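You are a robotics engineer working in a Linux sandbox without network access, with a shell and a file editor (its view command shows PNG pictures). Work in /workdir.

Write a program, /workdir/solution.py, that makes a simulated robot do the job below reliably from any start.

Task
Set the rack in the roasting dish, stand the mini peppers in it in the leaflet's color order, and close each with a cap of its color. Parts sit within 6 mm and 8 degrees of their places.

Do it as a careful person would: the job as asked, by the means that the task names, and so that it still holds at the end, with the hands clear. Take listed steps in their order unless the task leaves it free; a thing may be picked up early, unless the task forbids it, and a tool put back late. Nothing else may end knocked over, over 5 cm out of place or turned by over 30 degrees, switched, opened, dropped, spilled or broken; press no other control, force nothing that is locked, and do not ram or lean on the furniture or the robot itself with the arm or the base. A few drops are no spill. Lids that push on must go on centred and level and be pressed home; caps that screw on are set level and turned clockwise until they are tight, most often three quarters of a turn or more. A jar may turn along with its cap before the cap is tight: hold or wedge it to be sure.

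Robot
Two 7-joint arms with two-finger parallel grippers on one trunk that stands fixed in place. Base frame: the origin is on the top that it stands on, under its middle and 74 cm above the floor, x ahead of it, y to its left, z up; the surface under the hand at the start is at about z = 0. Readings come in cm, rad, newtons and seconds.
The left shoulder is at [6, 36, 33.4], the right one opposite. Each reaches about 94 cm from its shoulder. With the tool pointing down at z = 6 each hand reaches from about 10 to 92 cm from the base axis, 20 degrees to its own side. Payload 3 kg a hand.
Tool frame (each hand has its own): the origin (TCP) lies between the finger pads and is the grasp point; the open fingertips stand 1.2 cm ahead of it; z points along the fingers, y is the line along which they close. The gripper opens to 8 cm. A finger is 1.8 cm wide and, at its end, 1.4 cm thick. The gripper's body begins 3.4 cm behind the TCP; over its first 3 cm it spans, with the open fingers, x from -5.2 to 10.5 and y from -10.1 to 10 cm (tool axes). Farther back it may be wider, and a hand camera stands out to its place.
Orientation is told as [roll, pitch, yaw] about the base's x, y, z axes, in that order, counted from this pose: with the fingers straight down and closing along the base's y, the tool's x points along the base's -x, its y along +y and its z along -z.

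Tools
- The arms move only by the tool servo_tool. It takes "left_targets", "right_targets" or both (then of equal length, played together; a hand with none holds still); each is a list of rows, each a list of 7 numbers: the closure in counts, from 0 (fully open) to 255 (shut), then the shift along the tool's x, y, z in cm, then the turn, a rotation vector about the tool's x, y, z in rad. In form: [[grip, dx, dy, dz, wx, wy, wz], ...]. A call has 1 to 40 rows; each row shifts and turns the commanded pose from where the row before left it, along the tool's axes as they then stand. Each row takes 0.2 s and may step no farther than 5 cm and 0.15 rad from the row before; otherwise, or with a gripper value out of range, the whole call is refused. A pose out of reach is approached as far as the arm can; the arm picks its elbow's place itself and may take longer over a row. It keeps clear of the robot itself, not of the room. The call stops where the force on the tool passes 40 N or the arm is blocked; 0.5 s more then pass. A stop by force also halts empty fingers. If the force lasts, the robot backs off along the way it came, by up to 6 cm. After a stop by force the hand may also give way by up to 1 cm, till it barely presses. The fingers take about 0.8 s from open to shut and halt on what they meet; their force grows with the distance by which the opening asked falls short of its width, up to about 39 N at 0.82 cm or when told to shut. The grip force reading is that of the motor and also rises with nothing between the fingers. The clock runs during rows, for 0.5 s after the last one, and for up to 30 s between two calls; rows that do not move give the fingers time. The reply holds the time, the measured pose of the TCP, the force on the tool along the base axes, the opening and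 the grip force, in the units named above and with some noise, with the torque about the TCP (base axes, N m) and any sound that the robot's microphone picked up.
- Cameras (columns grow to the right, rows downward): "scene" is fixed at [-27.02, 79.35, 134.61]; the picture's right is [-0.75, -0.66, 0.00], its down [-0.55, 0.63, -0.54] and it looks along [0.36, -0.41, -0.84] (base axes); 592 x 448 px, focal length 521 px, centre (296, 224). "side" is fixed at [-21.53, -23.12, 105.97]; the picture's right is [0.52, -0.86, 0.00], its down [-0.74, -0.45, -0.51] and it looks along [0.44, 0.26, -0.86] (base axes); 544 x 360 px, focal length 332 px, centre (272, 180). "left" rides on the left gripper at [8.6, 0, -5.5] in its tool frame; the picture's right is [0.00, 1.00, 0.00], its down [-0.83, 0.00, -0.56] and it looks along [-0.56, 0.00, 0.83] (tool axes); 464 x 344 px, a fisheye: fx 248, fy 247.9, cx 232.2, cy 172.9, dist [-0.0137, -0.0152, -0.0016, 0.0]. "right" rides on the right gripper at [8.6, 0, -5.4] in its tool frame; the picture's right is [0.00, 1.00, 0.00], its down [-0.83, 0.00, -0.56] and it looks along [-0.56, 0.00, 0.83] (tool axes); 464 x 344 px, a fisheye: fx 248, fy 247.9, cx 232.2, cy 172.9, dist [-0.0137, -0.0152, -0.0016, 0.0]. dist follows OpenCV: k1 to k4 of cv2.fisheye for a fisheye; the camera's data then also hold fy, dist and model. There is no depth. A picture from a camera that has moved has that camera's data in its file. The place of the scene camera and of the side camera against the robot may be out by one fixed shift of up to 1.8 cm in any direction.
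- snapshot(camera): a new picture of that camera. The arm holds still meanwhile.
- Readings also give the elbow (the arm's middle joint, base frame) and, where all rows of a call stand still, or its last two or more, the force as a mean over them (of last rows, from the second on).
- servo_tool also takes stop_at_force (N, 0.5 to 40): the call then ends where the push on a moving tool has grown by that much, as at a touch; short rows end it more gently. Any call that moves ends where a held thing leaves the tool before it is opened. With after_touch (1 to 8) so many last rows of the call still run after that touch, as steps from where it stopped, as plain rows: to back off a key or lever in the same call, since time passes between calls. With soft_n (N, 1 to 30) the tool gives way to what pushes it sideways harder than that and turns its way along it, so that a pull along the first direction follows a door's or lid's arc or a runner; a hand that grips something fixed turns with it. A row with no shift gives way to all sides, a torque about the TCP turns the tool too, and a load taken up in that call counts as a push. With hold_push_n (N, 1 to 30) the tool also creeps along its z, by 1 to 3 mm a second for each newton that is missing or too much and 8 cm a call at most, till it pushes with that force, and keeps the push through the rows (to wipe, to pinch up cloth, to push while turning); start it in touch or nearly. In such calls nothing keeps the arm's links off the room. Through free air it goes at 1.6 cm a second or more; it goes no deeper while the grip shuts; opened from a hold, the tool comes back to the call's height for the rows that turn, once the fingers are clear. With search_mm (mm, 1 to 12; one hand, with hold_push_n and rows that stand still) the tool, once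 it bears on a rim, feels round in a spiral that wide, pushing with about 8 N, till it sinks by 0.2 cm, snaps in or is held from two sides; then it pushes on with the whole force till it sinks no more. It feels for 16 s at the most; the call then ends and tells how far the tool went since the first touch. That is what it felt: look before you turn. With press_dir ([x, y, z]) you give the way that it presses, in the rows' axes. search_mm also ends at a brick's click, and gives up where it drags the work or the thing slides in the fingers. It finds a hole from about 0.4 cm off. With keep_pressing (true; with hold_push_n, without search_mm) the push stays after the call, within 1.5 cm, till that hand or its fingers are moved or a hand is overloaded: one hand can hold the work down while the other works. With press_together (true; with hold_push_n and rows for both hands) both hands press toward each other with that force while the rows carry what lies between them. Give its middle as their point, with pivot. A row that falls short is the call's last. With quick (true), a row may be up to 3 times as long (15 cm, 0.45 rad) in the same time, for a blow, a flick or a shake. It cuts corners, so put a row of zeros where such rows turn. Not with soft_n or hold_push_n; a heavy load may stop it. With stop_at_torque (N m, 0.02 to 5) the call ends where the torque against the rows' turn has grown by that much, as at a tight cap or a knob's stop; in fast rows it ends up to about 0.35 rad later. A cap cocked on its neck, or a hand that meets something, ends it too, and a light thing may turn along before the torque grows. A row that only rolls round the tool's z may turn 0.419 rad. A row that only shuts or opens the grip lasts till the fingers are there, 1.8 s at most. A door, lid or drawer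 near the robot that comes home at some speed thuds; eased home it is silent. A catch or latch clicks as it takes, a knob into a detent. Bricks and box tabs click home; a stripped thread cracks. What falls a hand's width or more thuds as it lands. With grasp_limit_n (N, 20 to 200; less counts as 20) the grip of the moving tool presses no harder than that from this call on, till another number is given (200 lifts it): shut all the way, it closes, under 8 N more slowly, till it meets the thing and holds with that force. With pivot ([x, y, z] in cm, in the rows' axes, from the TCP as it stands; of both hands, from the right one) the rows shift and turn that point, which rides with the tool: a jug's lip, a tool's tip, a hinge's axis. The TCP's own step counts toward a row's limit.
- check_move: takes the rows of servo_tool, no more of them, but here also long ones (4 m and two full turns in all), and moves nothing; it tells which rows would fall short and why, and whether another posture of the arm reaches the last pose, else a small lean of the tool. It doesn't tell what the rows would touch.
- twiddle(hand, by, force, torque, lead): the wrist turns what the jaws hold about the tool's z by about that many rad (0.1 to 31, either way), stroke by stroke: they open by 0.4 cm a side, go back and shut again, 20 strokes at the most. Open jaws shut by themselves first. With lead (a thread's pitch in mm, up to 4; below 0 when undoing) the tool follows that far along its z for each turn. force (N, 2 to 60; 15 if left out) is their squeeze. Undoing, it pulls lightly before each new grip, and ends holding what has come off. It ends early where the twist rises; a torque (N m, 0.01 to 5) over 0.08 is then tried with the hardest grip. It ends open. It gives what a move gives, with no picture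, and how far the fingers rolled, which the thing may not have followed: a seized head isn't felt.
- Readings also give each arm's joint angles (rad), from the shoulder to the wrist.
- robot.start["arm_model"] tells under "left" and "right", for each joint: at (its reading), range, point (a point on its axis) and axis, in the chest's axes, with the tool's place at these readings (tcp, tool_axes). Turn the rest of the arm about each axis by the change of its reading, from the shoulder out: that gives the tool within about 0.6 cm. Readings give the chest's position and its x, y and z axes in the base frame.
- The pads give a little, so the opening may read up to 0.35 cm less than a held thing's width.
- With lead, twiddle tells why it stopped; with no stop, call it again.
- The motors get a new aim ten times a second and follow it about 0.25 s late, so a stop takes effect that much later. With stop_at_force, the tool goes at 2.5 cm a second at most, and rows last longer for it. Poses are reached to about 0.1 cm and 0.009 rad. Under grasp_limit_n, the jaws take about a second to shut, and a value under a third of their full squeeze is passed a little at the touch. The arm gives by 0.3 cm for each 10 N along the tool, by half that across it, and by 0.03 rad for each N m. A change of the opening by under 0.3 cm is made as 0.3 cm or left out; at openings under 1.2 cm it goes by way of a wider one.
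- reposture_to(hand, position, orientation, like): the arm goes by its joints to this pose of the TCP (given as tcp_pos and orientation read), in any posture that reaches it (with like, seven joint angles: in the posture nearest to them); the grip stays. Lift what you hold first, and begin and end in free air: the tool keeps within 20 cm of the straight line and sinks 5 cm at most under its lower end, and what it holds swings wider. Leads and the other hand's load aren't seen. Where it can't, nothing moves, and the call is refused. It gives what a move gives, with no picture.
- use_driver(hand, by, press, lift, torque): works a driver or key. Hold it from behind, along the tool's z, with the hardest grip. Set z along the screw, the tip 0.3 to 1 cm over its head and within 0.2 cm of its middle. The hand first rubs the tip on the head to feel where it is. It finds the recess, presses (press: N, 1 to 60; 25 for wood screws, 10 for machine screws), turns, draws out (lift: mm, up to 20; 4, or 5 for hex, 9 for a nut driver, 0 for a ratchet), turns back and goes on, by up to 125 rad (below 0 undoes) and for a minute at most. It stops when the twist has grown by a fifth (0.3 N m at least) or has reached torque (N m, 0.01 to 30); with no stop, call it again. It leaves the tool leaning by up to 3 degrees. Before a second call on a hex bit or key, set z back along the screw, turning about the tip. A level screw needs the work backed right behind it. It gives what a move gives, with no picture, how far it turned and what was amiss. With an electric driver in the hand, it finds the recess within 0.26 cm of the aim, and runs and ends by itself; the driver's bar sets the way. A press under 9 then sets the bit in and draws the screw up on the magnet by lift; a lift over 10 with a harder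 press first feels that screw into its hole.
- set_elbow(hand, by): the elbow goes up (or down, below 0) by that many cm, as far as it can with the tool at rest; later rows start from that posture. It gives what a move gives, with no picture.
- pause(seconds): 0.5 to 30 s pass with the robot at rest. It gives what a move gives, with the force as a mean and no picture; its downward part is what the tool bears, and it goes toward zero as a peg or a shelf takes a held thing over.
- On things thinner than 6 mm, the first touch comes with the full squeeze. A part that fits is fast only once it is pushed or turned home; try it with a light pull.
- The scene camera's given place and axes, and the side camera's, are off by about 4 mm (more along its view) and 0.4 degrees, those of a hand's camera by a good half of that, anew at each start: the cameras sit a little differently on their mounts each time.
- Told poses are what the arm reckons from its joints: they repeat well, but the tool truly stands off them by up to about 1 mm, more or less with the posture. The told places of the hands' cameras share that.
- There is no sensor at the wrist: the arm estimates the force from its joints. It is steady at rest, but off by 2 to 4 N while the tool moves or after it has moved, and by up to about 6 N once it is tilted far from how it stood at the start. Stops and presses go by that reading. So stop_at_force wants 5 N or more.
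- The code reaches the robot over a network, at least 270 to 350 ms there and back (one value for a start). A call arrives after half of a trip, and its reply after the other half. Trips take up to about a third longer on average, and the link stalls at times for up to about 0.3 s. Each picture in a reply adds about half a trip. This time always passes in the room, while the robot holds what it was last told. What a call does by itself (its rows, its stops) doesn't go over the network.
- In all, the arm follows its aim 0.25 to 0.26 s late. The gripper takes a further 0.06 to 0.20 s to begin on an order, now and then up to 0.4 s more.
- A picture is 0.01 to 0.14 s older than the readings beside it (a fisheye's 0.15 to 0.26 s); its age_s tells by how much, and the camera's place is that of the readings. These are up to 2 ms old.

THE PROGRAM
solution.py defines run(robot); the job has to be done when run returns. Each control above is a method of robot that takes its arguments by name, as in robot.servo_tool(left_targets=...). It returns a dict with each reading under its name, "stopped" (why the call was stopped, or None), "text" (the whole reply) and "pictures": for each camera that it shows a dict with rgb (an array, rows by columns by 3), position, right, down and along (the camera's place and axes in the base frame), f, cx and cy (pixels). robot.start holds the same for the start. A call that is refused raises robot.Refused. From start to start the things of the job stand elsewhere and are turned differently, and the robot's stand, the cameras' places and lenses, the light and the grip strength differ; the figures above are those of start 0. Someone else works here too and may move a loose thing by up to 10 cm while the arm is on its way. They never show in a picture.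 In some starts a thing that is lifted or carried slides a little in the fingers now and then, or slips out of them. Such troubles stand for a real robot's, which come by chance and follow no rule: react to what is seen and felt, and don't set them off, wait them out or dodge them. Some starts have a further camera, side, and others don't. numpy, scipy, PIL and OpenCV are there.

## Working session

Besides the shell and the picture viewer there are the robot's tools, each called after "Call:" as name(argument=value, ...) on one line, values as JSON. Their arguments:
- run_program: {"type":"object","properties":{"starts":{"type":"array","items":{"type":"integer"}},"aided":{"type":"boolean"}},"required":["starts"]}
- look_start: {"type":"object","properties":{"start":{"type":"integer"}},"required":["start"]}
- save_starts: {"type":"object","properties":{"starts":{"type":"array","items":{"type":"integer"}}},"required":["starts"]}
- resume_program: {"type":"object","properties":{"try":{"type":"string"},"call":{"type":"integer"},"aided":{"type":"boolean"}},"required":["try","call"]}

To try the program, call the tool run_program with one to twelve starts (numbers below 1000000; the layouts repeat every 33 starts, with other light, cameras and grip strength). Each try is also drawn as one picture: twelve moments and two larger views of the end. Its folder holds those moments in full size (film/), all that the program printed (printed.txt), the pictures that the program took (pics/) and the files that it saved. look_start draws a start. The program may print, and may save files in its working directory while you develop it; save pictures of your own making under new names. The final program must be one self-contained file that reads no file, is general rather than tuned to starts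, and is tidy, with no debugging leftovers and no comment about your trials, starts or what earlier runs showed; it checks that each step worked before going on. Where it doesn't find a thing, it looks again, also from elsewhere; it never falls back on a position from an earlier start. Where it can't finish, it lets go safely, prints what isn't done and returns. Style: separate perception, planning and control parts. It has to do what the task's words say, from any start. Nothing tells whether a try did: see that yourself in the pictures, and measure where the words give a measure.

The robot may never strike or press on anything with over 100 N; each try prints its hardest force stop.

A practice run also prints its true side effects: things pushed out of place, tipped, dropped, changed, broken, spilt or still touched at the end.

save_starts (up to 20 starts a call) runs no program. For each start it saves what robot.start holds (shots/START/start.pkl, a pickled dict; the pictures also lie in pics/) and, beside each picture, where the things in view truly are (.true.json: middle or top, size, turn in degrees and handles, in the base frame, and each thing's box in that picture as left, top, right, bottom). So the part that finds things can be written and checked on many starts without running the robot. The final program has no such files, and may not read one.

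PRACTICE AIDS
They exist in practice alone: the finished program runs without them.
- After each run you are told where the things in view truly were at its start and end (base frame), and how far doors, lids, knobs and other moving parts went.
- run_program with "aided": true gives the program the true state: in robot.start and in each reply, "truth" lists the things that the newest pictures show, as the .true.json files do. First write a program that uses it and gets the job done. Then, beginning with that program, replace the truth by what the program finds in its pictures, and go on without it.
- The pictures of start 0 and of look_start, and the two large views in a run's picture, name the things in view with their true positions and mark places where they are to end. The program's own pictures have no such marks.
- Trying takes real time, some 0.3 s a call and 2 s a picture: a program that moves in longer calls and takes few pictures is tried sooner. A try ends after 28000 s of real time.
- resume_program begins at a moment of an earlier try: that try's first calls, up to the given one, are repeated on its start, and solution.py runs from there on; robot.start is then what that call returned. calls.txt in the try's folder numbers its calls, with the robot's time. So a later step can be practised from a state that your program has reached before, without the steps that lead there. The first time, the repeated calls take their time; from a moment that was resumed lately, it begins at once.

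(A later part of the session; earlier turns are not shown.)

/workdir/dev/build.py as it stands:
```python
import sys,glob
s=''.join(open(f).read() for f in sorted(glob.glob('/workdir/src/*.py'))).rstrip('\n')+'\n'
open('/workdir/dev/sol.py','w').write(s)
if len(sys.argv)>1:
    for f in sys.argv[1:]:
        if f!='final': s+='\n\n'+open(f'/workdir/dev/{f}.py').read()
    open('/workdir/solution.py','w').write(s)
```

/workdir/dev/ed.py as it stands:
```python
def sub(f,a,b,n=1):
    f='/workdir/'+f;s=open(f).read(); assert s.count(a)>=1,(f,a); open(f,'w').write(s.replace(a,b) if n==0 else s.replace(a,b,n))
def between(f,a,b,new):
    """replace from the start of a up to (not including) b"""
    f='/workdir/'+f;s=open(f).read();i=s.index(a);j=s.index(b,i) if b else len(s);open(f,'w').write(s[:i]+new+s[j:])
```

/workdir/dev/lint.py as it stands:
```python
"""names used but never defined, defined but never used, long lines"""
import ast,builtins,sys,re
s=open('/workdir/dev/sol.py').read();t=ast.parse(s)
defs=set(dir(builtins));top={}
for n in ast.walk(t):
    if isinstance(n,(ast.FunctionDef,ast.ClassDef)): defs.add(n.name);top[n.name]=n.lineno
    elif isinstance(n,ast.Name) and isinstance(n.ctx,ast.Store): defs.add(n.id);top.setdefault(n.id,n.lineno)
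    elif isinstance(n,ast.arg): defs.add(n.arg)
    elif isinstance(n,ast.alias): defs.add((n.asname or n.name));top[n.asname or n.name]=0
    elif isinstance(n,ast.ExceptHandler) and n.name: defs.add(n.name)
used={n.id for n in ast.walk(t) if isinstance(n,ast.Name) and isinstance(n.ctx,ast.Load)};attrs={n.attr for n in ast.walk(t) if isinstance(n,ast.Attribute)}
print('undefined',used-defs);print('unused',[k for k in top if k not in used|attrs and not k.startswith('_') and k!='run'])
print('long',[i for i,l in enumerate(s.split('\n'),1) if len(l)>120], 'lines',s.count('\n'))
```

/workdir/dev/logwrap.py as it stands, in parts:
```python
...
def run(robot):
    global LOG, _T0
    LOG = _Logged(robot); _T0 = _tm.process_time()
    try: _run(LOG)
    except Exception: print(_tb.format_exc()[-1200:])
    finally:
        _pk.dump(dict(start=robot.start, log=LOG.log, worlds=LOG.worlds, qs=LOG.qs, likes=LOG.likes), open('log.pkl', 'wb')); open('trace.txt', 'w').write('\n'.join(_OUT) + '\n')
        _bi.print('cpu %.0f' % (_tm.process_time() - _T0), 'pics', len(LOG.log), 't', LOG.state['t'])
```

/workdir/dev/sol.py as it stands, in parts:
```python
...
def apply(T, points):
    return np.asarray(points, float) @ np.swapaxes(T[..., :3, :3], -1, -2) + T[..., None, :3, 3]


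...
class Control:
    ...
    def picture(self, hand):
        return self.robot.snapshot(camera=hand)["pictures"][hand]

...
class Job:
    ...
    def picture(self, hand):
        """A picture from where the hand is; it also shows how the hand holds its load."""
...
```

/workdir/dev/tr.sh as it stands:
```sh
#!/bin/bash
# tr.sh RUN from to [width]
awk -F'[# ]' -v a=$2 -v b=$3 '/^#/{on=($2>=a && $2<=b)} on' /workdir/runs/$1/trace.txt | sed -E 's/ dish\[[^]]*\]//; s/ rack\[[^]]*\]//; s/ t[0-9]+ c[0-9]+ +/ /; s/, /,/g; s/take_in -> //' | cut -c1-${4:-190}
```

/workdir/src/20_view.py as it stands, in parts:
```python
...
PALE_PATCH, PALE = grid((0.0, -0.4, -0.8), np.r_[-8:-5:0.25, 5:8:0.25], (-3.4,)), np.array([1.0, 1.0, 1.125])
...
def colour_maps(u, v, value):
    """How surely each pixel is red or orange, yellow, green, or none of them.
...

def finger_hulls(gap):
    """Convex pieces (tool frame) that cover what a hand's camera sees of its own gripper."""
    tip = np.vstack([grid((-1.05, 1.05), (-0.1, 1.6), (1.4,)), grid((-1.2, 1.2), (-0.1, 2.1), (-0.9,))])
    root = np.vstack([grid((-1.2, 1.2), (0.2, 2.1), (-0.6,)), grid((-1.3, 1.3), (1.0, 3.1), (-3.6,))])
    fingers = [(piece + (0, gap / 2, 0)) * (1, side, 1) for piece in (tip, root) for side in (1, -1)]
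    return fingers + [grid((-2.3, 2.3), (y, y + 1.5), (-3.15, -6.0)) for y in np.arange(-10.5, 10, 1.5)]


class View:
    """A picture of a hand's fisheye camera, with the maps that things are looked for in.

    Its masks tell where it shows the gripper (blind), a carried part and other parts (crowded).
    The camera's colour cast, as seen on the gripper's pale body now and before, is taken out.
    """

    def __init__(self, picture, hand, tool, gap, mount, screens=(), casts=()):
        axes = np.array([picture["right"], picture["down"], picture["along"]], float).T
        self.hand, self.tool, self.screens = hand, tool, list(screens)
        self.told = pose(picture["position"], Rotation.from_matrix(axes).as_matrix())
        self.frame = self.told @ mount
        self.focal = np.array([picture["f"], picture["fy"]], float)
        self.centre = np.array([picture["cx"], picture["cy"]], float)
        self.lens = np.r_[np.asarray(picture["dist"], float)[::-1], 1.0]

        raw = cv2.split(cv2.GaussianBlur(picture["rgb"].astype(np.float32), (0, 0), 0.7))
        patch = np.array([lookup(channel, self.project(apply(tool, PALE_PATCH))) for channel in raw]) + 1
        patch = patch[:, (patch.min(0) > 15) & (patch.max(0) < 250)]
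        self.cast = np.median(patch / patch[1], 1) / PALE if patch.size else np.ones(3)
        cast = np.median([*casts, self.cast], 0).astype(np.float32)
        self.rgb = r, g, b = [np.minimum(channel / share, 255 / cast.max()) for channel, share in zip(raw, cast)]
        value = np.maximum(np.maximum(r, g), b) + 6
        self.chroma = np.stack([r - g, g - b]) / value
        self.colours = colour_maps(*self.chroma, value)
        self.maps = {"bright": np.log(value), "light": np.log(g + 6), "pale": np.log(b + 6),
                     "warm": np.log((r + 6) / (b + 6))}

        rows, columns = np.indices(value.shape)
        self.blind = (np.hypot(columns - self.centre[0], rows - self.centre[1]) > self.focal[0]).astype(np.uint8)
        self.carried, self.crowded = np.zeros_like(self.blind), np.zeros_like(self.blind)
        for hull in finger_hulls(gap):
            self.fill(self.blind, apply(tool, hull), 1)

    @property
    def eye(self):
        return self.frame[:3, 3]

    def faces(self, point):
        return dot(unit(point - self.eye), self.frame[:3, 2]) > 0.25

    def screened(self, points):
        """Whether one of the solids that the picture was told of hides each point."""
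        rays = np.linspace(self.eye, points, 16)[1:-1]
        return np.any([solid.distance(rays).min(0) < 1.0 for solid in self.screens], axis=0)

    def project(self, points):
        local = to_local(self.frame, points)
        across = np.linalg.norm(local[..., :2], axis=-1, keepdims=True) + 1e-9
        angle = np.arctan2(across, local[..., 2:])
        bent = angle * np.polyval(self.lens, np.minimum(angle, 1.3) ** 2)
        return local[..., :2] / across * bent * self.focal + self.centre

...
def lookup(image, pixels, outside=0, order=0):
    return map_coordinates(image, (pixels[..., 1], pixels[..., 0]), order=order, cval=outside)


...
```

```bash
cd /workdir; grep -n "\.rgb\|\.chroma\|\.colours\|\.maps\|lru_cache" src/*.py | cut -c1-170; cat src/30_parts.py
```

```text
src/00_head.py:9:from functools import lru_cache, partial
src/20_view.py:62:        self.rgb = r, g, b = [np.minimum(channel / share, 255 / cast.max()) for channel, share in zip(raw, cast)]
src/20_view.py:64:        self.chroma = np.stack([r - g, g - b]) / value
src/20_view.py:65:        self.colours = colour_maps(*self.chroma, value)
src/20_view.py:66:        self.maps = {"bright": np.log(value), "light": np.log(g + 6), "pale": np.log(b + 6),
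src/25_things.py:77:        change = np.linalg.norm([falls(channel, spots) for channel in view.rgb], axis=0)
src/25_things.py:78:        level = lookup(view.rgb[1], spots).mean(-1, keepdims=True) + 10
src/25_things.py:81:        return change / level * ramp(gaussian_filter1d(falls(view.maps[outline.signal], spots), 3.0), -0.02, 0.06)
src/25_things.py:88:    return view.blind | view.carried | view.crowded | (view.colours[DULL] < 0.5)
src/25_things.py:122:    signal = np.where(cover(view), np.nan, cv2.GaussianBlur(view.maps[outline.signal], (0, 0), 1.5))
src/25_things.py:188:    vivid = (1 - view.colours[DULL]) * (1 - view.blind)
src/25_things.py:194:    u, v = (lookup(channel, pixels(middle + dots[:, None] + ring), order=1).mean(-1) for channel in view.chroma)
src/30_parts.py:13:@lru_cache
src/30_parts.py:102:                fall[label] = falls(self.view.colours[label], spots) / 3
src/30_parts.py:104:            darkening = falls(self.view.maps["bright"], spots) / 2
src/30_parts.py:125:        colour, bright = self.view.colours[label][spots], self.view.maps["bright"][spots]
src/30_parts.py:133:        stem = self.view.colours[GREEN][(image == UNSURE) & (own > self.hidden)]
src/30_parts.py:143:        u, v = self.view.chroma[:, skin > self.hidden]
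src/30_parts.py:277:    for colour, strength in zip(("red", "yellow", "green"), view.colours):
# ----------------------------------------------------------------------------------------------
# Perception: peppers and caps
# ----------------------------------------------------------------------------------------------

AT_REST = springs((3.0, 3.0, 0.25), (0.12, 0.12, 0.6))
IN_A_HOLE = springs((3.0, 3.0, 0.02), (0.005, 0.005, 0.6))
ON_A_PEPPER = springs((0.5, 0.5, 0.3), (0.15, 0.15, 0.6))
NO_MATCH, FAIR_MATCH, GOOD_MATCH = 0.3, 0.68, 0.8
SIGHT_RANGE, CLOSE_RANGE, VIEWS_KEPT = 55.0, 38.0, 3
CROSS = cv2.getStructuringElement(cv2.MORPH_CROSS, (3, 3))


@lru_cache
def mesh(profile, lobes=0.0):
    ring = circle(40) * (1 + lobes * np.cos(np.arange(40) * 4 * 2 * np.pi / 40))[:, None]
    return np.vstack([ring * radius + (0, 0, height) for height, radius in profile])


def body_points(part):
    extra = [mesh(PLUG), mesh(STEM)] if part.shape is CAP else []
    return apply(part.pose, np.vstack([mesh(part.shape.profile, LOBES)] + extra))


def pieces(world, part, eye):
    """What is seen of a part, as convex pieces from back to front: (points, colour label)."""
    label, eye = LABELS[part.colour], to_local(part.pose, eye)
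    skin = apply(part.pose, mesh(part.shape.profile, LOBES))
    if part.shape is CAP:
        plug, calyx, stem = (apply(part.pose, mesh(profile)) for profile in (PLUG, CALYX, STEM))
        if eye[2] < PLUG[1][0]:
            return [(stem, UNSURE), (skin, label), (plug, DULL)]
        return [(skin, label), (calyx, GREEN if label == GREEN else DULL), (stem, UNSURE)]
    if world.rack is not None and within(world.rack, RACK_HALF, part.centre):
        skin[:, 2] = np.maximum(skin[:, 2], world.rack[2, 3] + RACK_TOP)
    if unit(eye - (0, 0, PEPPER_HEIGHT))[2] < 0.25:
        return [(skin, label)]
    return [(skin, label), (apply(part.pose, mesh(MOUTH, LOBES)), HOLLOW)]


def contour(view, points, count):
    """Evenly spaced points on the outline of a convex piece, and the ways out of it."""
    pixels = view.project(points)
    hull = cv2.convexHull(pixels.astype(np.float32), returnPoints=False)[:, 0]
    hull = np.r_[hull, hull[0]]
    run = np.r_[0, np.cumsum(np.linalg.norm(np.diff(pixels[hull], axis=0), axis=1))]
    spots = np.stack([np.interp((np.arange(count) + 0.5) * run[-1] / count, run, column)
                      for column in points[hull].T], -1)
    along = np.diff(points[hull], axis=0)[np.searchsorted(run, (np.arange(count) + 0.5) * run[-1] / count) - 1]
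    normals = unit(np.cross(along, spots - view.eye))
    return spots, normals * np.sign(dot(normals, spots - points.mean(0)))[:, None]


class Backdrop:
    """One picture as the setting of one part: the other parts behind it, and all that hides it."""

    def __init__(self, world, view, part, others):
        self.world, self.view = world, view
        self.behind, self.hidden = np.full(view.blind.shape, DULL, np.uint8), view.blind | view.carried
        sight, distance = unit(part.centre - view.eye), np.linalg.norm(part.centre - view.eye)
        for other in sorted(others, key=lambda other: -np.linalg.norm(other.centre - view.eye)):
            offset = other.centre - view.eye
            if dot(unit(offset), sight) < np.cos(min(12 / np.linalg.norm(offset), 1.0)):
                continue
            for points, label in pieces(world, other, view.eye):
                if np.linalg.norm(offset) < distance:
                    view.fill(self.hidden, points, 1)
                else:
                    view.fill(self.behind, points, label)

    def visible_share(self, part):
        offset = part.centre - self.view.eye
        if np.linalg.norm(offset) > SIGHT_RANGE or self.view.screened(part.centre):
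            return 0.0
        return 1 - lookup(self.hidden, self.view.project(body_points(part)), outside=1).mean()

    def labels(self, drawn):
        image = self.behind.copy()
        for points, label in drawn:
            self.view.fill(image, points, label)
        return image

    def edges(self, part, reach):
        drawn = pieces(self.world, part, self.view.eye)
        image = self.labels(drawn)
        outlines = [contour(self.view, points, int(8 * np.ptp(points, axis=0).max()))
                    for points, label in drawn if label != UNSURE]
        points, normals = (np.vstack(column) for column in zip(*outlines))
        pixels = self.view.project(points)
        across = 2.0 * unit(self.view.project(points + 0.1 * normals) - pixels)
        inside, outside = lookup(image, pixels - across), lookup(image, pixels + across)
        keep = (inside != outside) & (np.maximum(inside, outside) != UNSURE)
        keep &= lookup(self.hidden, pixels - across, 1) + lookup(self.hidden, pixels + across, 1) == 0
        if keep.sum() < 6:
            return None
        points, normals, inside, outside = points[keep], normals[keep], inside[keep], outside[keep]
        on_top = to_local(part.pose, points)[:, 2] > PEPPER_HEIGHT - 0.1
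        on_rim = on_top & (drawn[-1][1] == HOLLOW) & (inside != HOLLOW)

        def contrast(spots):
            fall = np.zeros((UNSURE,) + spots.shape[:2])
            for label in {*inside, *outside} - {DULL, HOLLOW}:
                fall[label] = falls(self.view.colours[label], spots) / 3
            signal = fall[inside, np.arange(len(spots))] - fall[outside, np.arange(len(spots))]
            darkening = falls(self.view.maps["bright"], spots) / 2
            signal[on_rim] = np.maximum(signal, darkening)[on_rim]
            if reach < 0.7:
                signal[inside == HOLLOW] = -darkening[inside == HOLLOW]
            return signal

        return find_edges(self.view, points, normals, reach, contrast)

    def match(self, part):
        """The overlap of the part's skin with its colour in the picture, from 0 to 1."""
        label, drawn = LABELS[part.colour], pieces(self.world, part, self.view.eye)
        own, near, rim = (np.zeros_like(self.hidden) for _ in range(3))
        for points, _ in drawn:
            self.view.fill(own, points, 1)
            self.view.fill(near, points + 0.4 * (points - points.mean(0)), 1)
        if drawn[-1][1] == HOLLOW:
            self.view.fill(rim, apply(part.pose, mesh(PEPPER.profile[-1:], LOBES)), 1)
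        image = self.labels(drawn)
        crisp = cv2.morphologyEx(image, cv2.MORPH_GRADIENT, CROSS) == 0
        spots = np.nonzero(near & ~self.hidden & (own | (self.behind == DULL)) & (image != UNSURE) & crisp)
        skin, hollow, on_rim = image[spots] == label, image[spots] == HOLLOW, (rim[spots] > 0) & (image[spots] == label)
        colour, bright = self.view.colours[label][spots], self.view.maps["bright"][spots]
        seen, stray = ramp(colour, 0.15, 0.6), ramp(colour, 0.4, 0.9) * (1 - 0.5 * own[spots])
        doubt = ramp(seen[skin].sum() / (skin.sum() + 1), 0.05, 0.25)
        if hollow.sum() > 10 and on_rim.sum() > 10:
            shade = np.median(bright[hollow])
            seen[on_rim] = np.maximum(seen, 0.85 * ramp(bright - shade, 0.3, 0.6))[on_rim]
            stray[hollow] *= ramp(bright[hollow] - np.median(bright[on_rim]), -0.45, -0.15)
            doubt *= 0.6 + 0.4 * ramp(np.median(bright[on_rim]) - shade, 0.0, 0.25)
        stem = self.view.colours[GREEN][(image == UNSURE) & (own > self.hidden)]
        if len(stem) > 20:
            doubt *= 0.6 + 0.4 * ramp(stem.mean(), 0.0, 0.08)
        return doubt * seen[skin].sum() / (skin.sum() + stray[~skin].sum() + 1)

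    def tint(self, part):
        """Above 0 for an orange skin and below for a red one, told by its least glaring pixels."""
        skin = np.zeros_like(self.hidden)
        for points, label in pieces(self.world, part, self.view.eye):
            self.view.fill(skin, points, label == WARM)
        u, v = self.view.chroma[:, skin > self.hidden]
        if len(u) < 50:
            return 0.0
        pure = u + v >= np.percentile(u + v, 70)
        return np.clip(np.mean(v[pure] - 0.6 * (u[pure] - 0.6)) - 0.08, -0.1, 0.1) * min(len(u), 1500)


def rest_levels(world, part, spot):
    """The heights at which the part's lowest point may rest near that spot."""
    ring = spot + 1.5 * circle(8)
    levels = np.zeros(len(ring))
    for half, board in world.boards:
        levels[within(board, half, ring)] = BOARD_TOP
    if world.dish is not None:
        levels[within(world.dish, DISH_HALF, ring)] = DISH_FLOOR
    levels = set(levels)
    if world.rack is not None and within(world.rack, RACK_HALF, spot):
        levels.add(world.rack[2, 3] + RACK_TOP)
    for other in world.parts:
        if part.shape is CAP and other.shape is PEPPER and np.linalg.norm(other.centre[:2] - spot[:2]) < 2.6:
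            levels.add(other.pose[2, 3] + PEPPER_HEIGHT - PLUG[1][0])
    return np.array(sorted(levels))


def settled(world, part, T):
    """The pose, drawn toward a height and a tilt at which the part rests if it is near them."""
    def attraction(misses, width):
        miss = misses[np.argmin(np.abs(misses))]
        return miss / (1 + (miss / width) ** 4)

    lowest = min(body_points(replace(part, pose=T))[::2], key=itemgetter(2))
    drop = attraction(rest_levels(world, part, lowest) - lowest[2], 0.9)
    tip = attraction(np.array(part.shape.rests) - tilt_of(T), 0.15)
    return nudged(T, np.r_[0, 0, drop, tip * unit(np.cross(UP, T[:3, 2]))])


def level_or_cocked(pepper, T, was_cocked):
    """The pose of a cap on a pepper, from a fit. Off its seat, its plug rides on the rim and tips it back."""
    seat = apply(atop(pepper), [CAP.middle * UP])[0]
    miss = apply(T, [CAP.middle * UP])[0] - seat
    astray = (miss - 2.0 * T[:3, 2]) * (1, 1, 0)
    middle = seat + miss * (1, 1, 0)
    if np.linalg.norm(astray) + 0.6 * miss[2] < (0.3 if was_cocked else 0.57):
        return pose(middle - CAP.middle * UP, turn(UP, yaw_of(T)))
    axis = unit(UP - 0.25 * unit(astray))
    return axis_pose(middle + 0.1 * UP - CAP.middle * axis, axis)


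def fit_part(part, backdrops, reaches, anchor=None, stiffness=AT_REST, slack=1.0):
    """The part moved onto its edges in the pictures, and scored by the last of them."""
    def gather(T, reach):
        found = [backdrop.edges(replace(part, pose=T), reach) for backdrop in backdrops]
        return [edges for edges in found if edges is not None]

    def standing(T):
        return flat_pose(*T[:2, 3], yaw_of(T), DISH_FLOOR)

    def closing(T):
        return pose(atop(pepper)[:3, 3], turn(UP, yaw_of(T)))

    world = backdrops[0].world
    pepper = None if anchor else world.pepper_under(part)
    if pepper:
        anchor, stiffness = closing, ON_A_PEPPER
    elif anchor is None and world.in_a_hole(part):
        anchor, stiffness = standing, IN_A_HOLE
    T = fit_pose(part.pose, gather, anchor or partial(settled, world, part), stiffness / slack, reaches)
    fitted = replace(part, pose=level_or_cocked(pepper, T, tilt_of(part.pose) > 0.2) if pepper else T,
                     views=[backdrop.view for backdrop in backdrops])
    fitted.score = backdrops[-1].match(fitted)
    return fitted


def corroborate(world, part, others, earlier):
    """Sharpen a part found in one picture by the earlier ones that agree. Also gives its merit."""
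    chosen = [Backdrop(world, part.views[-1], part, others)]
    single = part.score
    for view in sorted(earlier, key=lambda view: np.linalg.norm(view.eye - part.centre)):
        backdrop = Backdrop(world, view, part, others)
        if (len(chosen) == VIEWS_KEPT or any(np.linalg.norm(view.eye - b.view.eye) < 3.0 for b in chosen)
                or backdrop.visible_share(part) < 0.6 or backdrop.match(part) < NO_MATCH):
            continue
        joint = fit_part(part, [backdrop] + chosen, (0.8, 0.5, 0.4, 0.3))
        if joint.score > single - 0.05 and backdrop.match(joint) > FAIR_MATCH:
            part, chosen = joint, [backdrop] + chosen
            part.proven |= min(joint.score, backdrop.match(joint)) > GOOD_MATCH
    return part, sum(backdrop.match(part) - 0.5 for backdrop in chosen)


def guesses(world, view, pixel, colour):
    """Every way in which a pepper or a cap could rest with its middle at that pixel, and its odds."""
    ways = [(PEPPER, 0, 1, 0.0), (PEPPER, 1, 8, -0.01), (PEPPER, 2, 1, -0.06), (CAP, 0, 1, 0.0), (CAP, 2, 5, -0.06)]
    for shape, rest, count, odds in ways:
        for heading in circle(count):
            tilt = shape.rests[rest]
            part = Part(shape, colour, axis_pose((0, 0, 0), np.sin(tilt) * heading + np.cos(tilt) * UP))
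            above = part.centre[2] - body_points(part)[:, 2].min()
            levels = {level for z in (above, above + 5) for level in rest_levels(world, part, view.meet(pixel, z))}
            for level in levels:
                shift = view.meet(pixel, level + above) - part.centre
                yield replace(part, pose=pose(shift) @ part.pose), odds


def identify(world, view, pixel, colour, others, earlier):
    """The part that best explains a patch of colour, or None."""
    tried = [(part, odds) for part, odds in guesses(world, view, pixel, colour)]
    backdrop = Backdrop(world, view, tried[0][0], others)
    if backdrop.visible_share(tried[0][0]) < 0.5:
        return None
    tried = [(fit_part(part, [backdrop], (1.2, 0.8, 0.5)), odds) for part, odds in tried]
    finalists = []
    for part, odds in sorted(tried, key=lambda entry: -entry[0].credit - entry[1])[:4]:
        part = fit_part(part, [backdrop], (0.5, 0.4, 0.3))
        if part.score > FAIR_MATCH - 0.1:
            part, merit = corroborate(world, part, others, earlier)
            finalists.append((part, merit + odds + part.credit - part.score))
    part = max(finalists, key=itemgetter(1), default=(None,))[0]
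    if part is None or part.score < FAIR_MATCH:
        return None
    part.add_tint(backdrop.tint(part))
    return part


def mark(view, mask, world, parts):
    """Paint the parts, a little enlarged, into a mask of the picture."""
    for part in parts:
        for points, _ in pieces(world, part, view.eye) if view.faces(part.centre) else ():
            view.fill(mask, points + 0.12 * (points - points.mean(0)), 1)
    return mask


def patches(world, view, parts):
    """The middles and colours of the patches that none of the parts explains, the biggest first."""
    taken, found = mark(view, view.blind | view.carried, world, parts), []
    for colour, strength in zip(("red", "yellow", "green"), view.colours):
        mask = ((strength > 0.5) & (taken == 0)).astype(np.uint8)
        filled = np.zeros_like(mask)
        for outline in cv2.findContours(cv2.morphologyEx(mask, cv2.MORPH_CLOSE, np.ones((3, 3))),
                                        cv2.RETR_EXTERNAL, cv2.CHAIN_APPROX_SIMPLE)[0]:
            hull = cv2.convexHull(outline)
            span = np.linalg.norm(view.meet(outline[0, 0], 3.0) - view.eye) / view.focal[0]
            cv2.drawContours(filled, [hull if cv2.contourArea(hull) * span ** 2 < 36 else outline], -1, 1, cv2.FILLED)
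        depth = cv2.GaussianBlur(cv2.distanceTransform(np.pad(filled, 1), cv2.DIST_L2, 5)[1:-1, 1:-1], (0, 0), 2)
        while depth.max() > 4:
            row, column = np.unravel_index(np.argmax(depth), depth.shape)
            radius, pixel = float(depth[row, column]), np.array([column, row], float)
            spot = view.meet(pixel, 3.0)
            size = radius * np.linalg.norm(spot - view.eye) / view.focal[0]
            disc = cv2.circle(np.zeros_like(mask), (int(column), int(row)), int(1.6 * radius), 1, cv2.FILLED) > 0
            depth[disc] = 0
            if size > 1.1 and np.sum(disc & (mask > 0)) > 0.7 * radius ** 2 and spot[0] < world.corner[0] + 3:
                found.append((size, pixel, colour))
    return [entry[1:] for entry in sorted(found, key=lambda entry: -entry[0])]


def review(world, view, part, earlier):
    """Hold a known part against a new picture, and sharpen its pose. Gives whether it is still there."""
    others = world.without(part).parts
    backdrop = Backdrop(world, view, part, others)
    distance = np.linalg.norm(view.eye - part.centre)
    if (backdrop.visible_share(part) < 0.7 or world.is_capped(part)
            or (world.pepper_under(part) and distance > CLOSE_RANGE)):
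        return True
    seen_closer = any(1.5 * np.linalg.norm(old.eye - part.centre) < distance for old in part.views[-1:])
    fresh = fit_part(part, [backdrop], (0.8, 0.5, 0.4, 0.3))
    if fresh.score < NO_MATCH:
        return False
    matches = fresh.score >= max(FAIR_MATCH, min(part.score, 0.85) - 0.12)
    rival = None
    if (not matches or fresh.oddness > 0.5) and not (seen_closer or world.in_a_hole(part) or world.pepper_under(part)):
        rival = identify(world, view, view.project(fresh.centre), part.colour, others, [*earlier, *part.views])
    if rival and rival.credit > fresh.credit + 0.1 and rival.score > GOOD_MATCH:
        part.become(rival)
    elif matches:
        if not (seen_closer and len(part.views) > 1):
            part.become(corroborate(world, fresh, others, part.views)[0])
        part.add_tint(backdrop.tint(fresh))
    else:
        part.score += (0.2 if seen_closer else 0.5) * (fresh.score - part.score)
    return part.score > FAIR_MATCH - 0.08


def cap_on(world, view, pepper):
    """The cap that the picture shows in place of a pepper's open mouth, or None."""
    caps = [Part(CAP, colour, atop(pepper), tint=pepper.tint) for colour in COLOURS
            if colour == pepper.colour or LABELS[colour] != LABELS[pepper.colour] and colour != "orange"]
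    backdrop = Backdrop(world, view, caps[0], world.parts)
    if np.linalg.norm(pepper.centre - view.eye) > CLOSE_RANGE or backdrop.visible_share(caps[0]) < 0.9:
        return None
    cap = fit_part(max(caps, key=backdrop.match), [backdrop], (0.8, 0.5, 0.4, 0.3))
    return cap if cap.score > 0.9 else None


def check_caps(world, views):
    """Fit each cap that sits on a pepper anew, to all the pictures at once."""
    for cap in filter(world.pepper_under, world.parts):
        backdrops = [Backdrop(world, view, cap, world.without(cap).parts) for view in views]
        seen = fit_part(replace(cap, pose=atop(world.pepper_under(cap))), backdrops, (0.8, 0.5, 0.4, 0.3), slack=2.0)
        cap.pose, cap.views = seen.pose, seen.views


def update_parts(world, view, earlier, dish_confirmed=True):
    """Bring the known parts in line with a new picture: confirm, move, drop and add them."""
    for pepper in [part for part in world.parts if world.in_a_hole(part) and not world.is_capped(part)]:
        cap = cap_on(world, view, pepper)
        world.parts += [cap] if cap else []
    for part in sorted(world.parts, key=lambda part: np.linalg.norm(part.centre - view.eye)):
        if review(world, view, part, earlier):
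            continue
        if world.in_dish(part) and not dish_confirmed:
            world.doubts.add("dish")
            return
        world.parts.remove(part)
        earlier = [*earlier, *part.views]
    for pixel, colour in patches(world, view, world.parts):
        part = identify(world, view, pixel, colour, world.parts, earlier)
        rivals = [other for other in world.parts if part and overlap(part, other)]
        if part and all(part.score > rival.score and not world.is_capped(rival) for rival in rivals):
            world.parts = [other for other in world.parts if other not in rivals] + [part]


def overlap(part, other):
    return np.linalg.norm(part.centre - other.centre) < (3.8 if part.shape is other.shape is PEPPER else 2.3)
```

```bash
cd /workdir/dev; export OMP_NUM_THREADS=1; cat > x.py <<'E'
from ed import *
between('src/20_view.py','''        raw = cv2.split(cv2.GaussianBlur(picture["rgb"]''','''        self.blind = (np.hypot''','''        self.image = np.array(picture["rgb"])
        patch = np.array([lookup(channel, self.project(apply(tool, PALE_PATCH))) for channel in smooth(self.image)]) + 1
        patch = patch[:, (patch.min(0) > 15) & (patch.max(0) < 250)]
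        self.cast = np.median(patch / patch[1], 1) / PALE if patch.size else np.ones(3)
        self.balance = np.median([*casts, self.cast], 0).astype(np.float32)

        rows, columns = np.indices(self.image.shape[:2])
''')
sub('src/20_view.py','''    def faces(self, point):''','''    @property
    def maps(self):
        return maps_of(self)

    def faces(self, point):''')
sub('src/20_view.py','''def finger_hulls(gap):''','''def smooth(image):
    return cv2.split(cv2.GaussianBlur(image.astype(np.float32), (0, 0), 0.7))


@lru_cache(maxsize=12)
def maps_of(view):
    """The maps that things are looked for in. They are large, so only those last used are kept."""
    rgb = r, g, b = [np.minimum(channel / share, 255 / view.balance.max())
                     for channel, share in zip(smooth(view.image), view.balance)]
    value = np.maximum(np.maximum(r, g), b) + 6
    chroma = np.stack([r - g, g - b]) / value
    return {"rgb": rgb, "chroma": chroma, "colours": colour_maps(*chroma, value), "bright": np.log(value),
            "light": np.log(g + 6), "pale": np.log(b + 6), "warm": np.log((r + 6) / (b + 6))}


def finger_hulls(gap):''')
sub('src/20_view.py','''"""A picture of a hand's fisheye camera, with the maps that things are looked for in.''','''"""A picture of a hand's fisheye camera.''')
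sub('src/20_view.py','''now and before, is taken out.''','''now and before, is taken out of its maps.''')
for f in ('src/25_things.py','src/30_parts.py'):
    for n in ('rgb','chroma','colours'):
        try: sub(f,'view.'+n,'view.maps["%s"]'%n,0)
        except AssertionError: pass
sub('dev/logwrap.py',"'t', LOG.state['t'])","'t', LOG.state['t'], 'MB', __import__('resource').getrusage(0).ru_maxrss >> 10)")
E
python3 x.py; cd ..; python3 dev/build.py; python3 dev/lint.py; grep -n "\.colours\|\.chroma\|\.rgb\b" dev/{ov,insp,rp,surv,evalone,evalparts,judge}.py; sed -n 25,90p src/20_view.py
```

```text
undefined set()
unused []
long [] lines 2568
dev/ov.py:19:    v=S.View(r['pictures'][h],h,data.tool_of(st,h),st[h+'_finger_gap'],d['mounts'][h],(),D['casts'][h]);v.bgr=np.dstack(v.rgb[::-1]).astype(np.uint8);v.tag=t;v.state=st
    margins = [np.minimum(u - by_value(0.17, 0.3, 0.55) * v - wood - by_value(0.13, 0.05, -0.06), u - 1.1 * v),
               np.minimum(v - 0.86 * u - by_value(0.12, 0.11, 0.06), u + 0.19 * v - 0.06),
               np.minimum(0.63 * v - u - by_value(0.09, 0.11, 0.13), 0.06 - u - 0.19 * v)]
    colours = [ramp(margin, -width, width) for margin, width in zip(margins, (0.06, 0.07, 0.07))]
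    colours[YELLOW] *= 1 - cv2.dilate(colours[GREEN], np.ones((5, 5))) * (u < 0.12)
    return np.stack(colours + [1 - np.max(colours, 0)]).astype(np.float32)


def smooth(image):
    return cv2.split(cv2.GaussianBlur(image.astype(np.float32), (0, 0), 0.7))


@lru_cache(maxsize=12)
def maps_of(view):
    """The maps that things are looked for in. They are large, so only those last used are kept."""
    rgb = r, g, b = [np.minimum(channel / share, 255 / view.balance.max())
                     for channel, share in zip(smooth(view.image), view.balance)]
    value = np.maximum(np.maximum(r, g), b) + 6
    chroma = np.stack([r - g, g - b]) / value
    return {"rgb": rgb, "chroma": chroma, "colours": colour_maps(*chroma, value), "bright": np.log(value),
            "light": np.log(g + 6), "pale": np.log(b + 6), "warm": np.log((r + 6) / (b + 6))}


def finger_hulls(gap):
    """Convex pieces (tool frame) that cover what a hand's camera sees of its own gripper."""
    tip = np.vstack([grid((-1.05, 1.05), (-0.1, 1.6), (1.4,)), grid((-1.2, 1.2), (-0.1, 2.1), (-0.9,))])
    root = np.vstack([grid((-1.2, 1.2), (0.2, 2.1), (-0.6,)), grid((-1.3, 1.3), (1.0, 3.1), (-3.6,))])
    fingers = [(piece + (0, gap / 2, 0)) * (1, side, 1) for piece in (tip, root) for side in (1, -1)]
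    return fingers + [grid((-2.3, 2.3), (y, y + 1.5), (-3.15, -6.0)) for y in np.arange(-10.5, 10, 1.5)]


class View:
    """A picture of a hand's fisheye camera.

    Its masks tell where it shows the gripper (blind), a carried part and other parts (crowded).
    The camera's colour cast, as seen on the gripper's pale body now and before, is taken out of its maps.
    """

    def __init__(self, picture, hand, tool, gap, mount, screens=(), casts=()):
        axes = np.array([picture["right"], picture["down"], picture["along"]], float).T
        self.hand, self.tool, self.screens = hand, tool, list(screens)
        self.told = pose(picture["position"], Rotation.from_matrix(axes).as_matrix())
        self.frame = self.told @ mount
        self.focal = np.array([picture["f"], picture["fy"]], float)
        self.centre = np.array([picture["cx"], picture["cy"]], float)
        self.lens = np.r_[np.asarray(picture["dist"], float)[::-1], 1.0]

        self.image = np.array(picture["rgb"])
        patch = np.array([lookup(channel, self.project(apply(tool, PALE_PATCH))) for channel in smooth(self.image)]) + 1
        patch = patch[:, (patch.min(0) > 15) & (patch.max(0) < 250)]
        self.cast = np.median(patch / patch[1], 1) / PALE if patch.size else np.ones(3)
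        self.balance = np.median([*casts, self.cast], 0).astype(np.float32)

        rows, columns = np.indices(self.image.shape[:2])
        self.blind = (np.hypot(columns - self.centre[0], rows - self.centre[1]) > self.focal[0]).astype(np.uint8)
        self.carried, self.crowded = np.zeros_like(self.blind), np.zeros_like(self.blind)
        for hull in finger_hulls(gap):
            self.fill(self.blind, apply(tool, hull), 1)

    @property
    def eye(self):
        return self.frame[:3, 3]

    @property
    def maps(self):
        return maps_of(self)
```

```bash
cd /workdir; sed -i 's/np.dstack(v.rgb\[::-1\])/np.dstack(v.maps["rgb"][::-1])/' dev/ov.py; bash dev/tr.sh 030_start215 176 215 170; echo; bash dev/tr.sh 030_start231 88 104 200
```

```text
#176 servo left [27.34,-16.02,3.95] gap 7.3 F [1.3,-2.7,1.4] {'stop_at_force': 8.0}  
#177 servo left [27.34,-15.99,3.92] gap 4.84 F [0.4,-1.7,1.3] {'grasp_limit_n': 20}  
#178 servo left [27.3,-16.06,12.91] gap 4.84 F [-0.3,-2.5,-2.2]   
#178 plan_place -> left tcp[30.0,7.2,5.2] z[-0.34,0.69,-0.64] cost3.0
#179 repos left [35.23,-3.14,11.82] gap 4.84 F [-1.4,-1.8,-1.5]   
#180 repos left [30.02,7.13,14.18] gap 4.84 F [0.2,-0.3,-2.8]   
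#181 pic46 7P 8C LOAD orange pepper c[29.6,7.63,12.2] tilt7 s0.95 v1 intool[3.54,0.05,3.34]
#181 plan_place -> left tcp[30.4,7.0,5.3] z[-0.35,0.68,-0.64] cost1.4
#182 servo left [30.36,7.06,12.21] gap 4.84 F [-1.3,0.7,1.2]   
#183 servo left [30.34,6.93,5.32] gap 4.84 F [-3.2,1.1,4.5] {'stop_at_force': 8.0}  
#183 release orange pepper c[29.87,7.39,3.34] tilt7 s0.95 v1
#184 servo left [30.35,6.91,5.33] gap 6.05 F [-2.4,0.2,0.3]   
#185 servo left [30.36,6.88,14.21] gap 6.05 F [-1.8,0.4,-1.9]   
#186 pic47 8P 8C
#187 repos left [36.01,30.88,27.71] gap 6.05 F [-1.5,-0.4,-1.1]   
#188 repos left [43.01,44.14,34.19] gap 6.05 F [0.1,-2.7,-1.2]   
#189 repos left [41.96,61.0,43.34] gap 6.05 F [1.8,-2.6,-1.9]   
#190 repos right [53.19,-30.65,27.06] gap 6.01 F [-0.4,-1.8,0.9]   
#191 pic48 8P 8C
#191 PRINT Trying again: no pepper can be brought to its place.
#191 next_move -> red pepper hole None cost 12.7
#192 repos right [56.28,-27.6,16.51] gap 6.01 F [-0.1,-1.7,1.0]   
#193 repos right [65.88,-25.42,8.05] gap 6.01 F [0.1,-3.6,-0.4]   
#194 servo right [65.87,-25.41,8.05] gap 7.5 F [0.2,-3.6,-0.3]   
#195 pic49 8P 8C
#195 take red pepper c[66.37,-25.66,2.48] tilt84 s0.97 v3 | right tcp[66.0,-25.3,3.1] z[0.59,-0.15,-0.8] cost9.4 | right tcp[47.8,-19.9,3.3] z[0.09,-0.13,-0.99] cost2.0
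#196 servo right [66.01,-25.28,8.16] gap 7.5 F [-0.4,-4.8,-0.5]   
#197 servo right [65.99,-25.33,2.97] gap 7.5 F [0.2,-4.4,-0.3] {'stop_at_force': 8.0}  
#198 servo right [66.01,-25.32,3.02] gap 4.88 F [1.0,-4.8,-1.3] {'grasp_limit_n': 20}  
#199 servo right [66.01,-25.29,8.0] gap 4.88 F [-0.8,-2.6,-3.0]   
#199 plan_place -> right tcp[47.6,-20.0,3.2] z[0.08,-0.05,-1.0] cost1.9
#200 repos right [57.31,-21.84,8.94] gap 4.88 F [0.3,-1.0,-0.9]   
#201 repos right [47.59,-20.02,12.2] gap 4.88 F [0.5,-1.4,0.4]   
#202 pic50 7P 8C LOAD red pepper c[47.99,-19.74,11.34] tilt84 s0.95 v1 intool[-0.02,2.55,0.98]
#202 plan_place -> right tcp[47.6,-20.2,3.4] z[0.05,-0.09,-0.99] cost0.4
#203 servo right [47.57,-20.2,10.33] gap 4.88 F [-1.2,-0.7,0.2]   
#204 servo right [47.63,-20.26,3.5] gap 4.86 F [-0.9,-1.8,2.1] {'stop_at_force': 8.0}  STOP stopped in row 18 (right hand): the force on the tool changed by as much as wa
#204 release red pepper c[48.04,-20.06,2.63] tilt85 s0.95 v1
#205 servo right [47.62,-20.26,3.48] gap 7.57 F [-1.3,-1.7,1.2]   
#206 servo right [47.61,-20.31,12.52] gap 7.57 F [0.0,-1.8,0.4]   
#207 pic51 8P 8C
#207 search 
#208 repos right [49.56,-21.3,18.21] gap 7.57 F [-0.9,-0.8,-0.2]  dq[0.2,0.0,-0.2,-0.0,0.0,0.0,-0.0] 
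#209 repos right [49.46,-20.6,25.85] gap 7.57 F [-1.0,1.1,2.0]  dq[0.4,-0.0,-0.4,-0.0,-0.0,-0.0,0.0] 
#210 pic52 8P 8C
#210 next_move -> red pepper hole None cost 6.6
#211 repos right [45.58,-21.88,18.36] gap 7.57 F [-0.4,2.2,2.8]   
#212 repos right [40.5,-23.7,11.86] gap 7.57 F [0.6,2.1,2.5]   
#213 repos right [46.21,-22.62,11.66] gap 7.57 F [-0.5,-0.2,1.0]   
#214 repos right [51.81,-20.83,12.2] gap 7.57 F [-3.0,-0.2,1.1]   
#215 servo right [51.8,-20.8,12.18] gap 7.26 F [-2.8,0.1,0.5]   

#88 repos right [36.62,-24.94,21.99] gap 5.98 F [-0.5,0.0,0.5]   
#89 REFUSED reposture_to right [21.1,-38.9,15.0] [1.9,1.09,-1.73,2.94,0.78,1.61,-0.86] it found no way there; nothing moved
#90 repos right [26.93,-25.8,14.54] gap 5.98 F [0.7,0.7,-0.4]   
#91 REFUSED reposture_to right [21.1,-38.9,15.0] [1.9,1.09,-1.73,2.94,0.78,1.61,-0.86] it found no way there; nothing moved
#92 repos right [25.16,-36.47,16.6] gap 5.98 F [0.6,1.0,1.1]   
#93 REFUSED reposture_to right [21.1,-38.9,15.0] [1.9,1.09,-1.73,2.94,0.78,1.61,-0.86] it found no way there; nothing moved
#94 repos right [23.17,-37.12,15.14] gap 5.98 F [-0.3,0.3,-0.4]   
#95 REFUSED reposture_to right [21.1,-38.9,15.0] [1.9,1.09,-1.73,2.94,0.78,1.61,-0.86] it found no way there; nothing moved
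#96 REFUSED reposture_to right [22.8,-29.7,16.3] [1.92,0.9,-1.73,2.81,0.82,1.8,-0.85] it found no way there; nothing moved
#96 PRINT Trying again: the right arm found no free way.
#96 next_move -> yellow pepper hole 5 cost 7.0
#97 repos right [26.63,-32.93,14.27] gap 5.98 F [0.4,0.2,0.1]   
#98 repos right [41.99,-41.31,43.47] gap 5.98 F [-0.8,1.3,0.2]   
#99 repos left [42.33,18.05,31.9] gap 5.98 F [-1.1,-0.5,-0.1]   
#100 repos left [21.06,-38.85,14.38] gap 5.98 F [0.0,-0.2,-2.1]   
#101 servo left [21.08,-38.83,14.38] gap 7.3 F [0.1,0.1,-1.8]   
#102 pic25 8P 8C
#102 take yellow pepper c[20.78,-38.9,3.97] tilt3 s0.86 v3 | left tcp[21.0,-38.9,5.3] z[-0.61,-0.21,-0.76] cost2.5 | left tcp[27.0,14.6,4.6] z[-0.15,0.62,-0.77] cost2.8
#103 servo left [21.03,-38.83,11.29] gap 7.3 F [1.8,0.4,0.4]   
#104 servo left [21.04,-38.83,5.24] gap 7.3 F [1.5,-1.2,-1.1] {'stop_at_force': 8.0}  
```

```bash
cd /workdir; export OMP_NUM_THREADS=1; python3 dev/build.py logwrap; python3 dev/lint.py; df -h /workdir | tail -1
```

```text
undefined set()
unused []
long [] lines 2568
/dev/vda        252G   12G   70G  14% /
```

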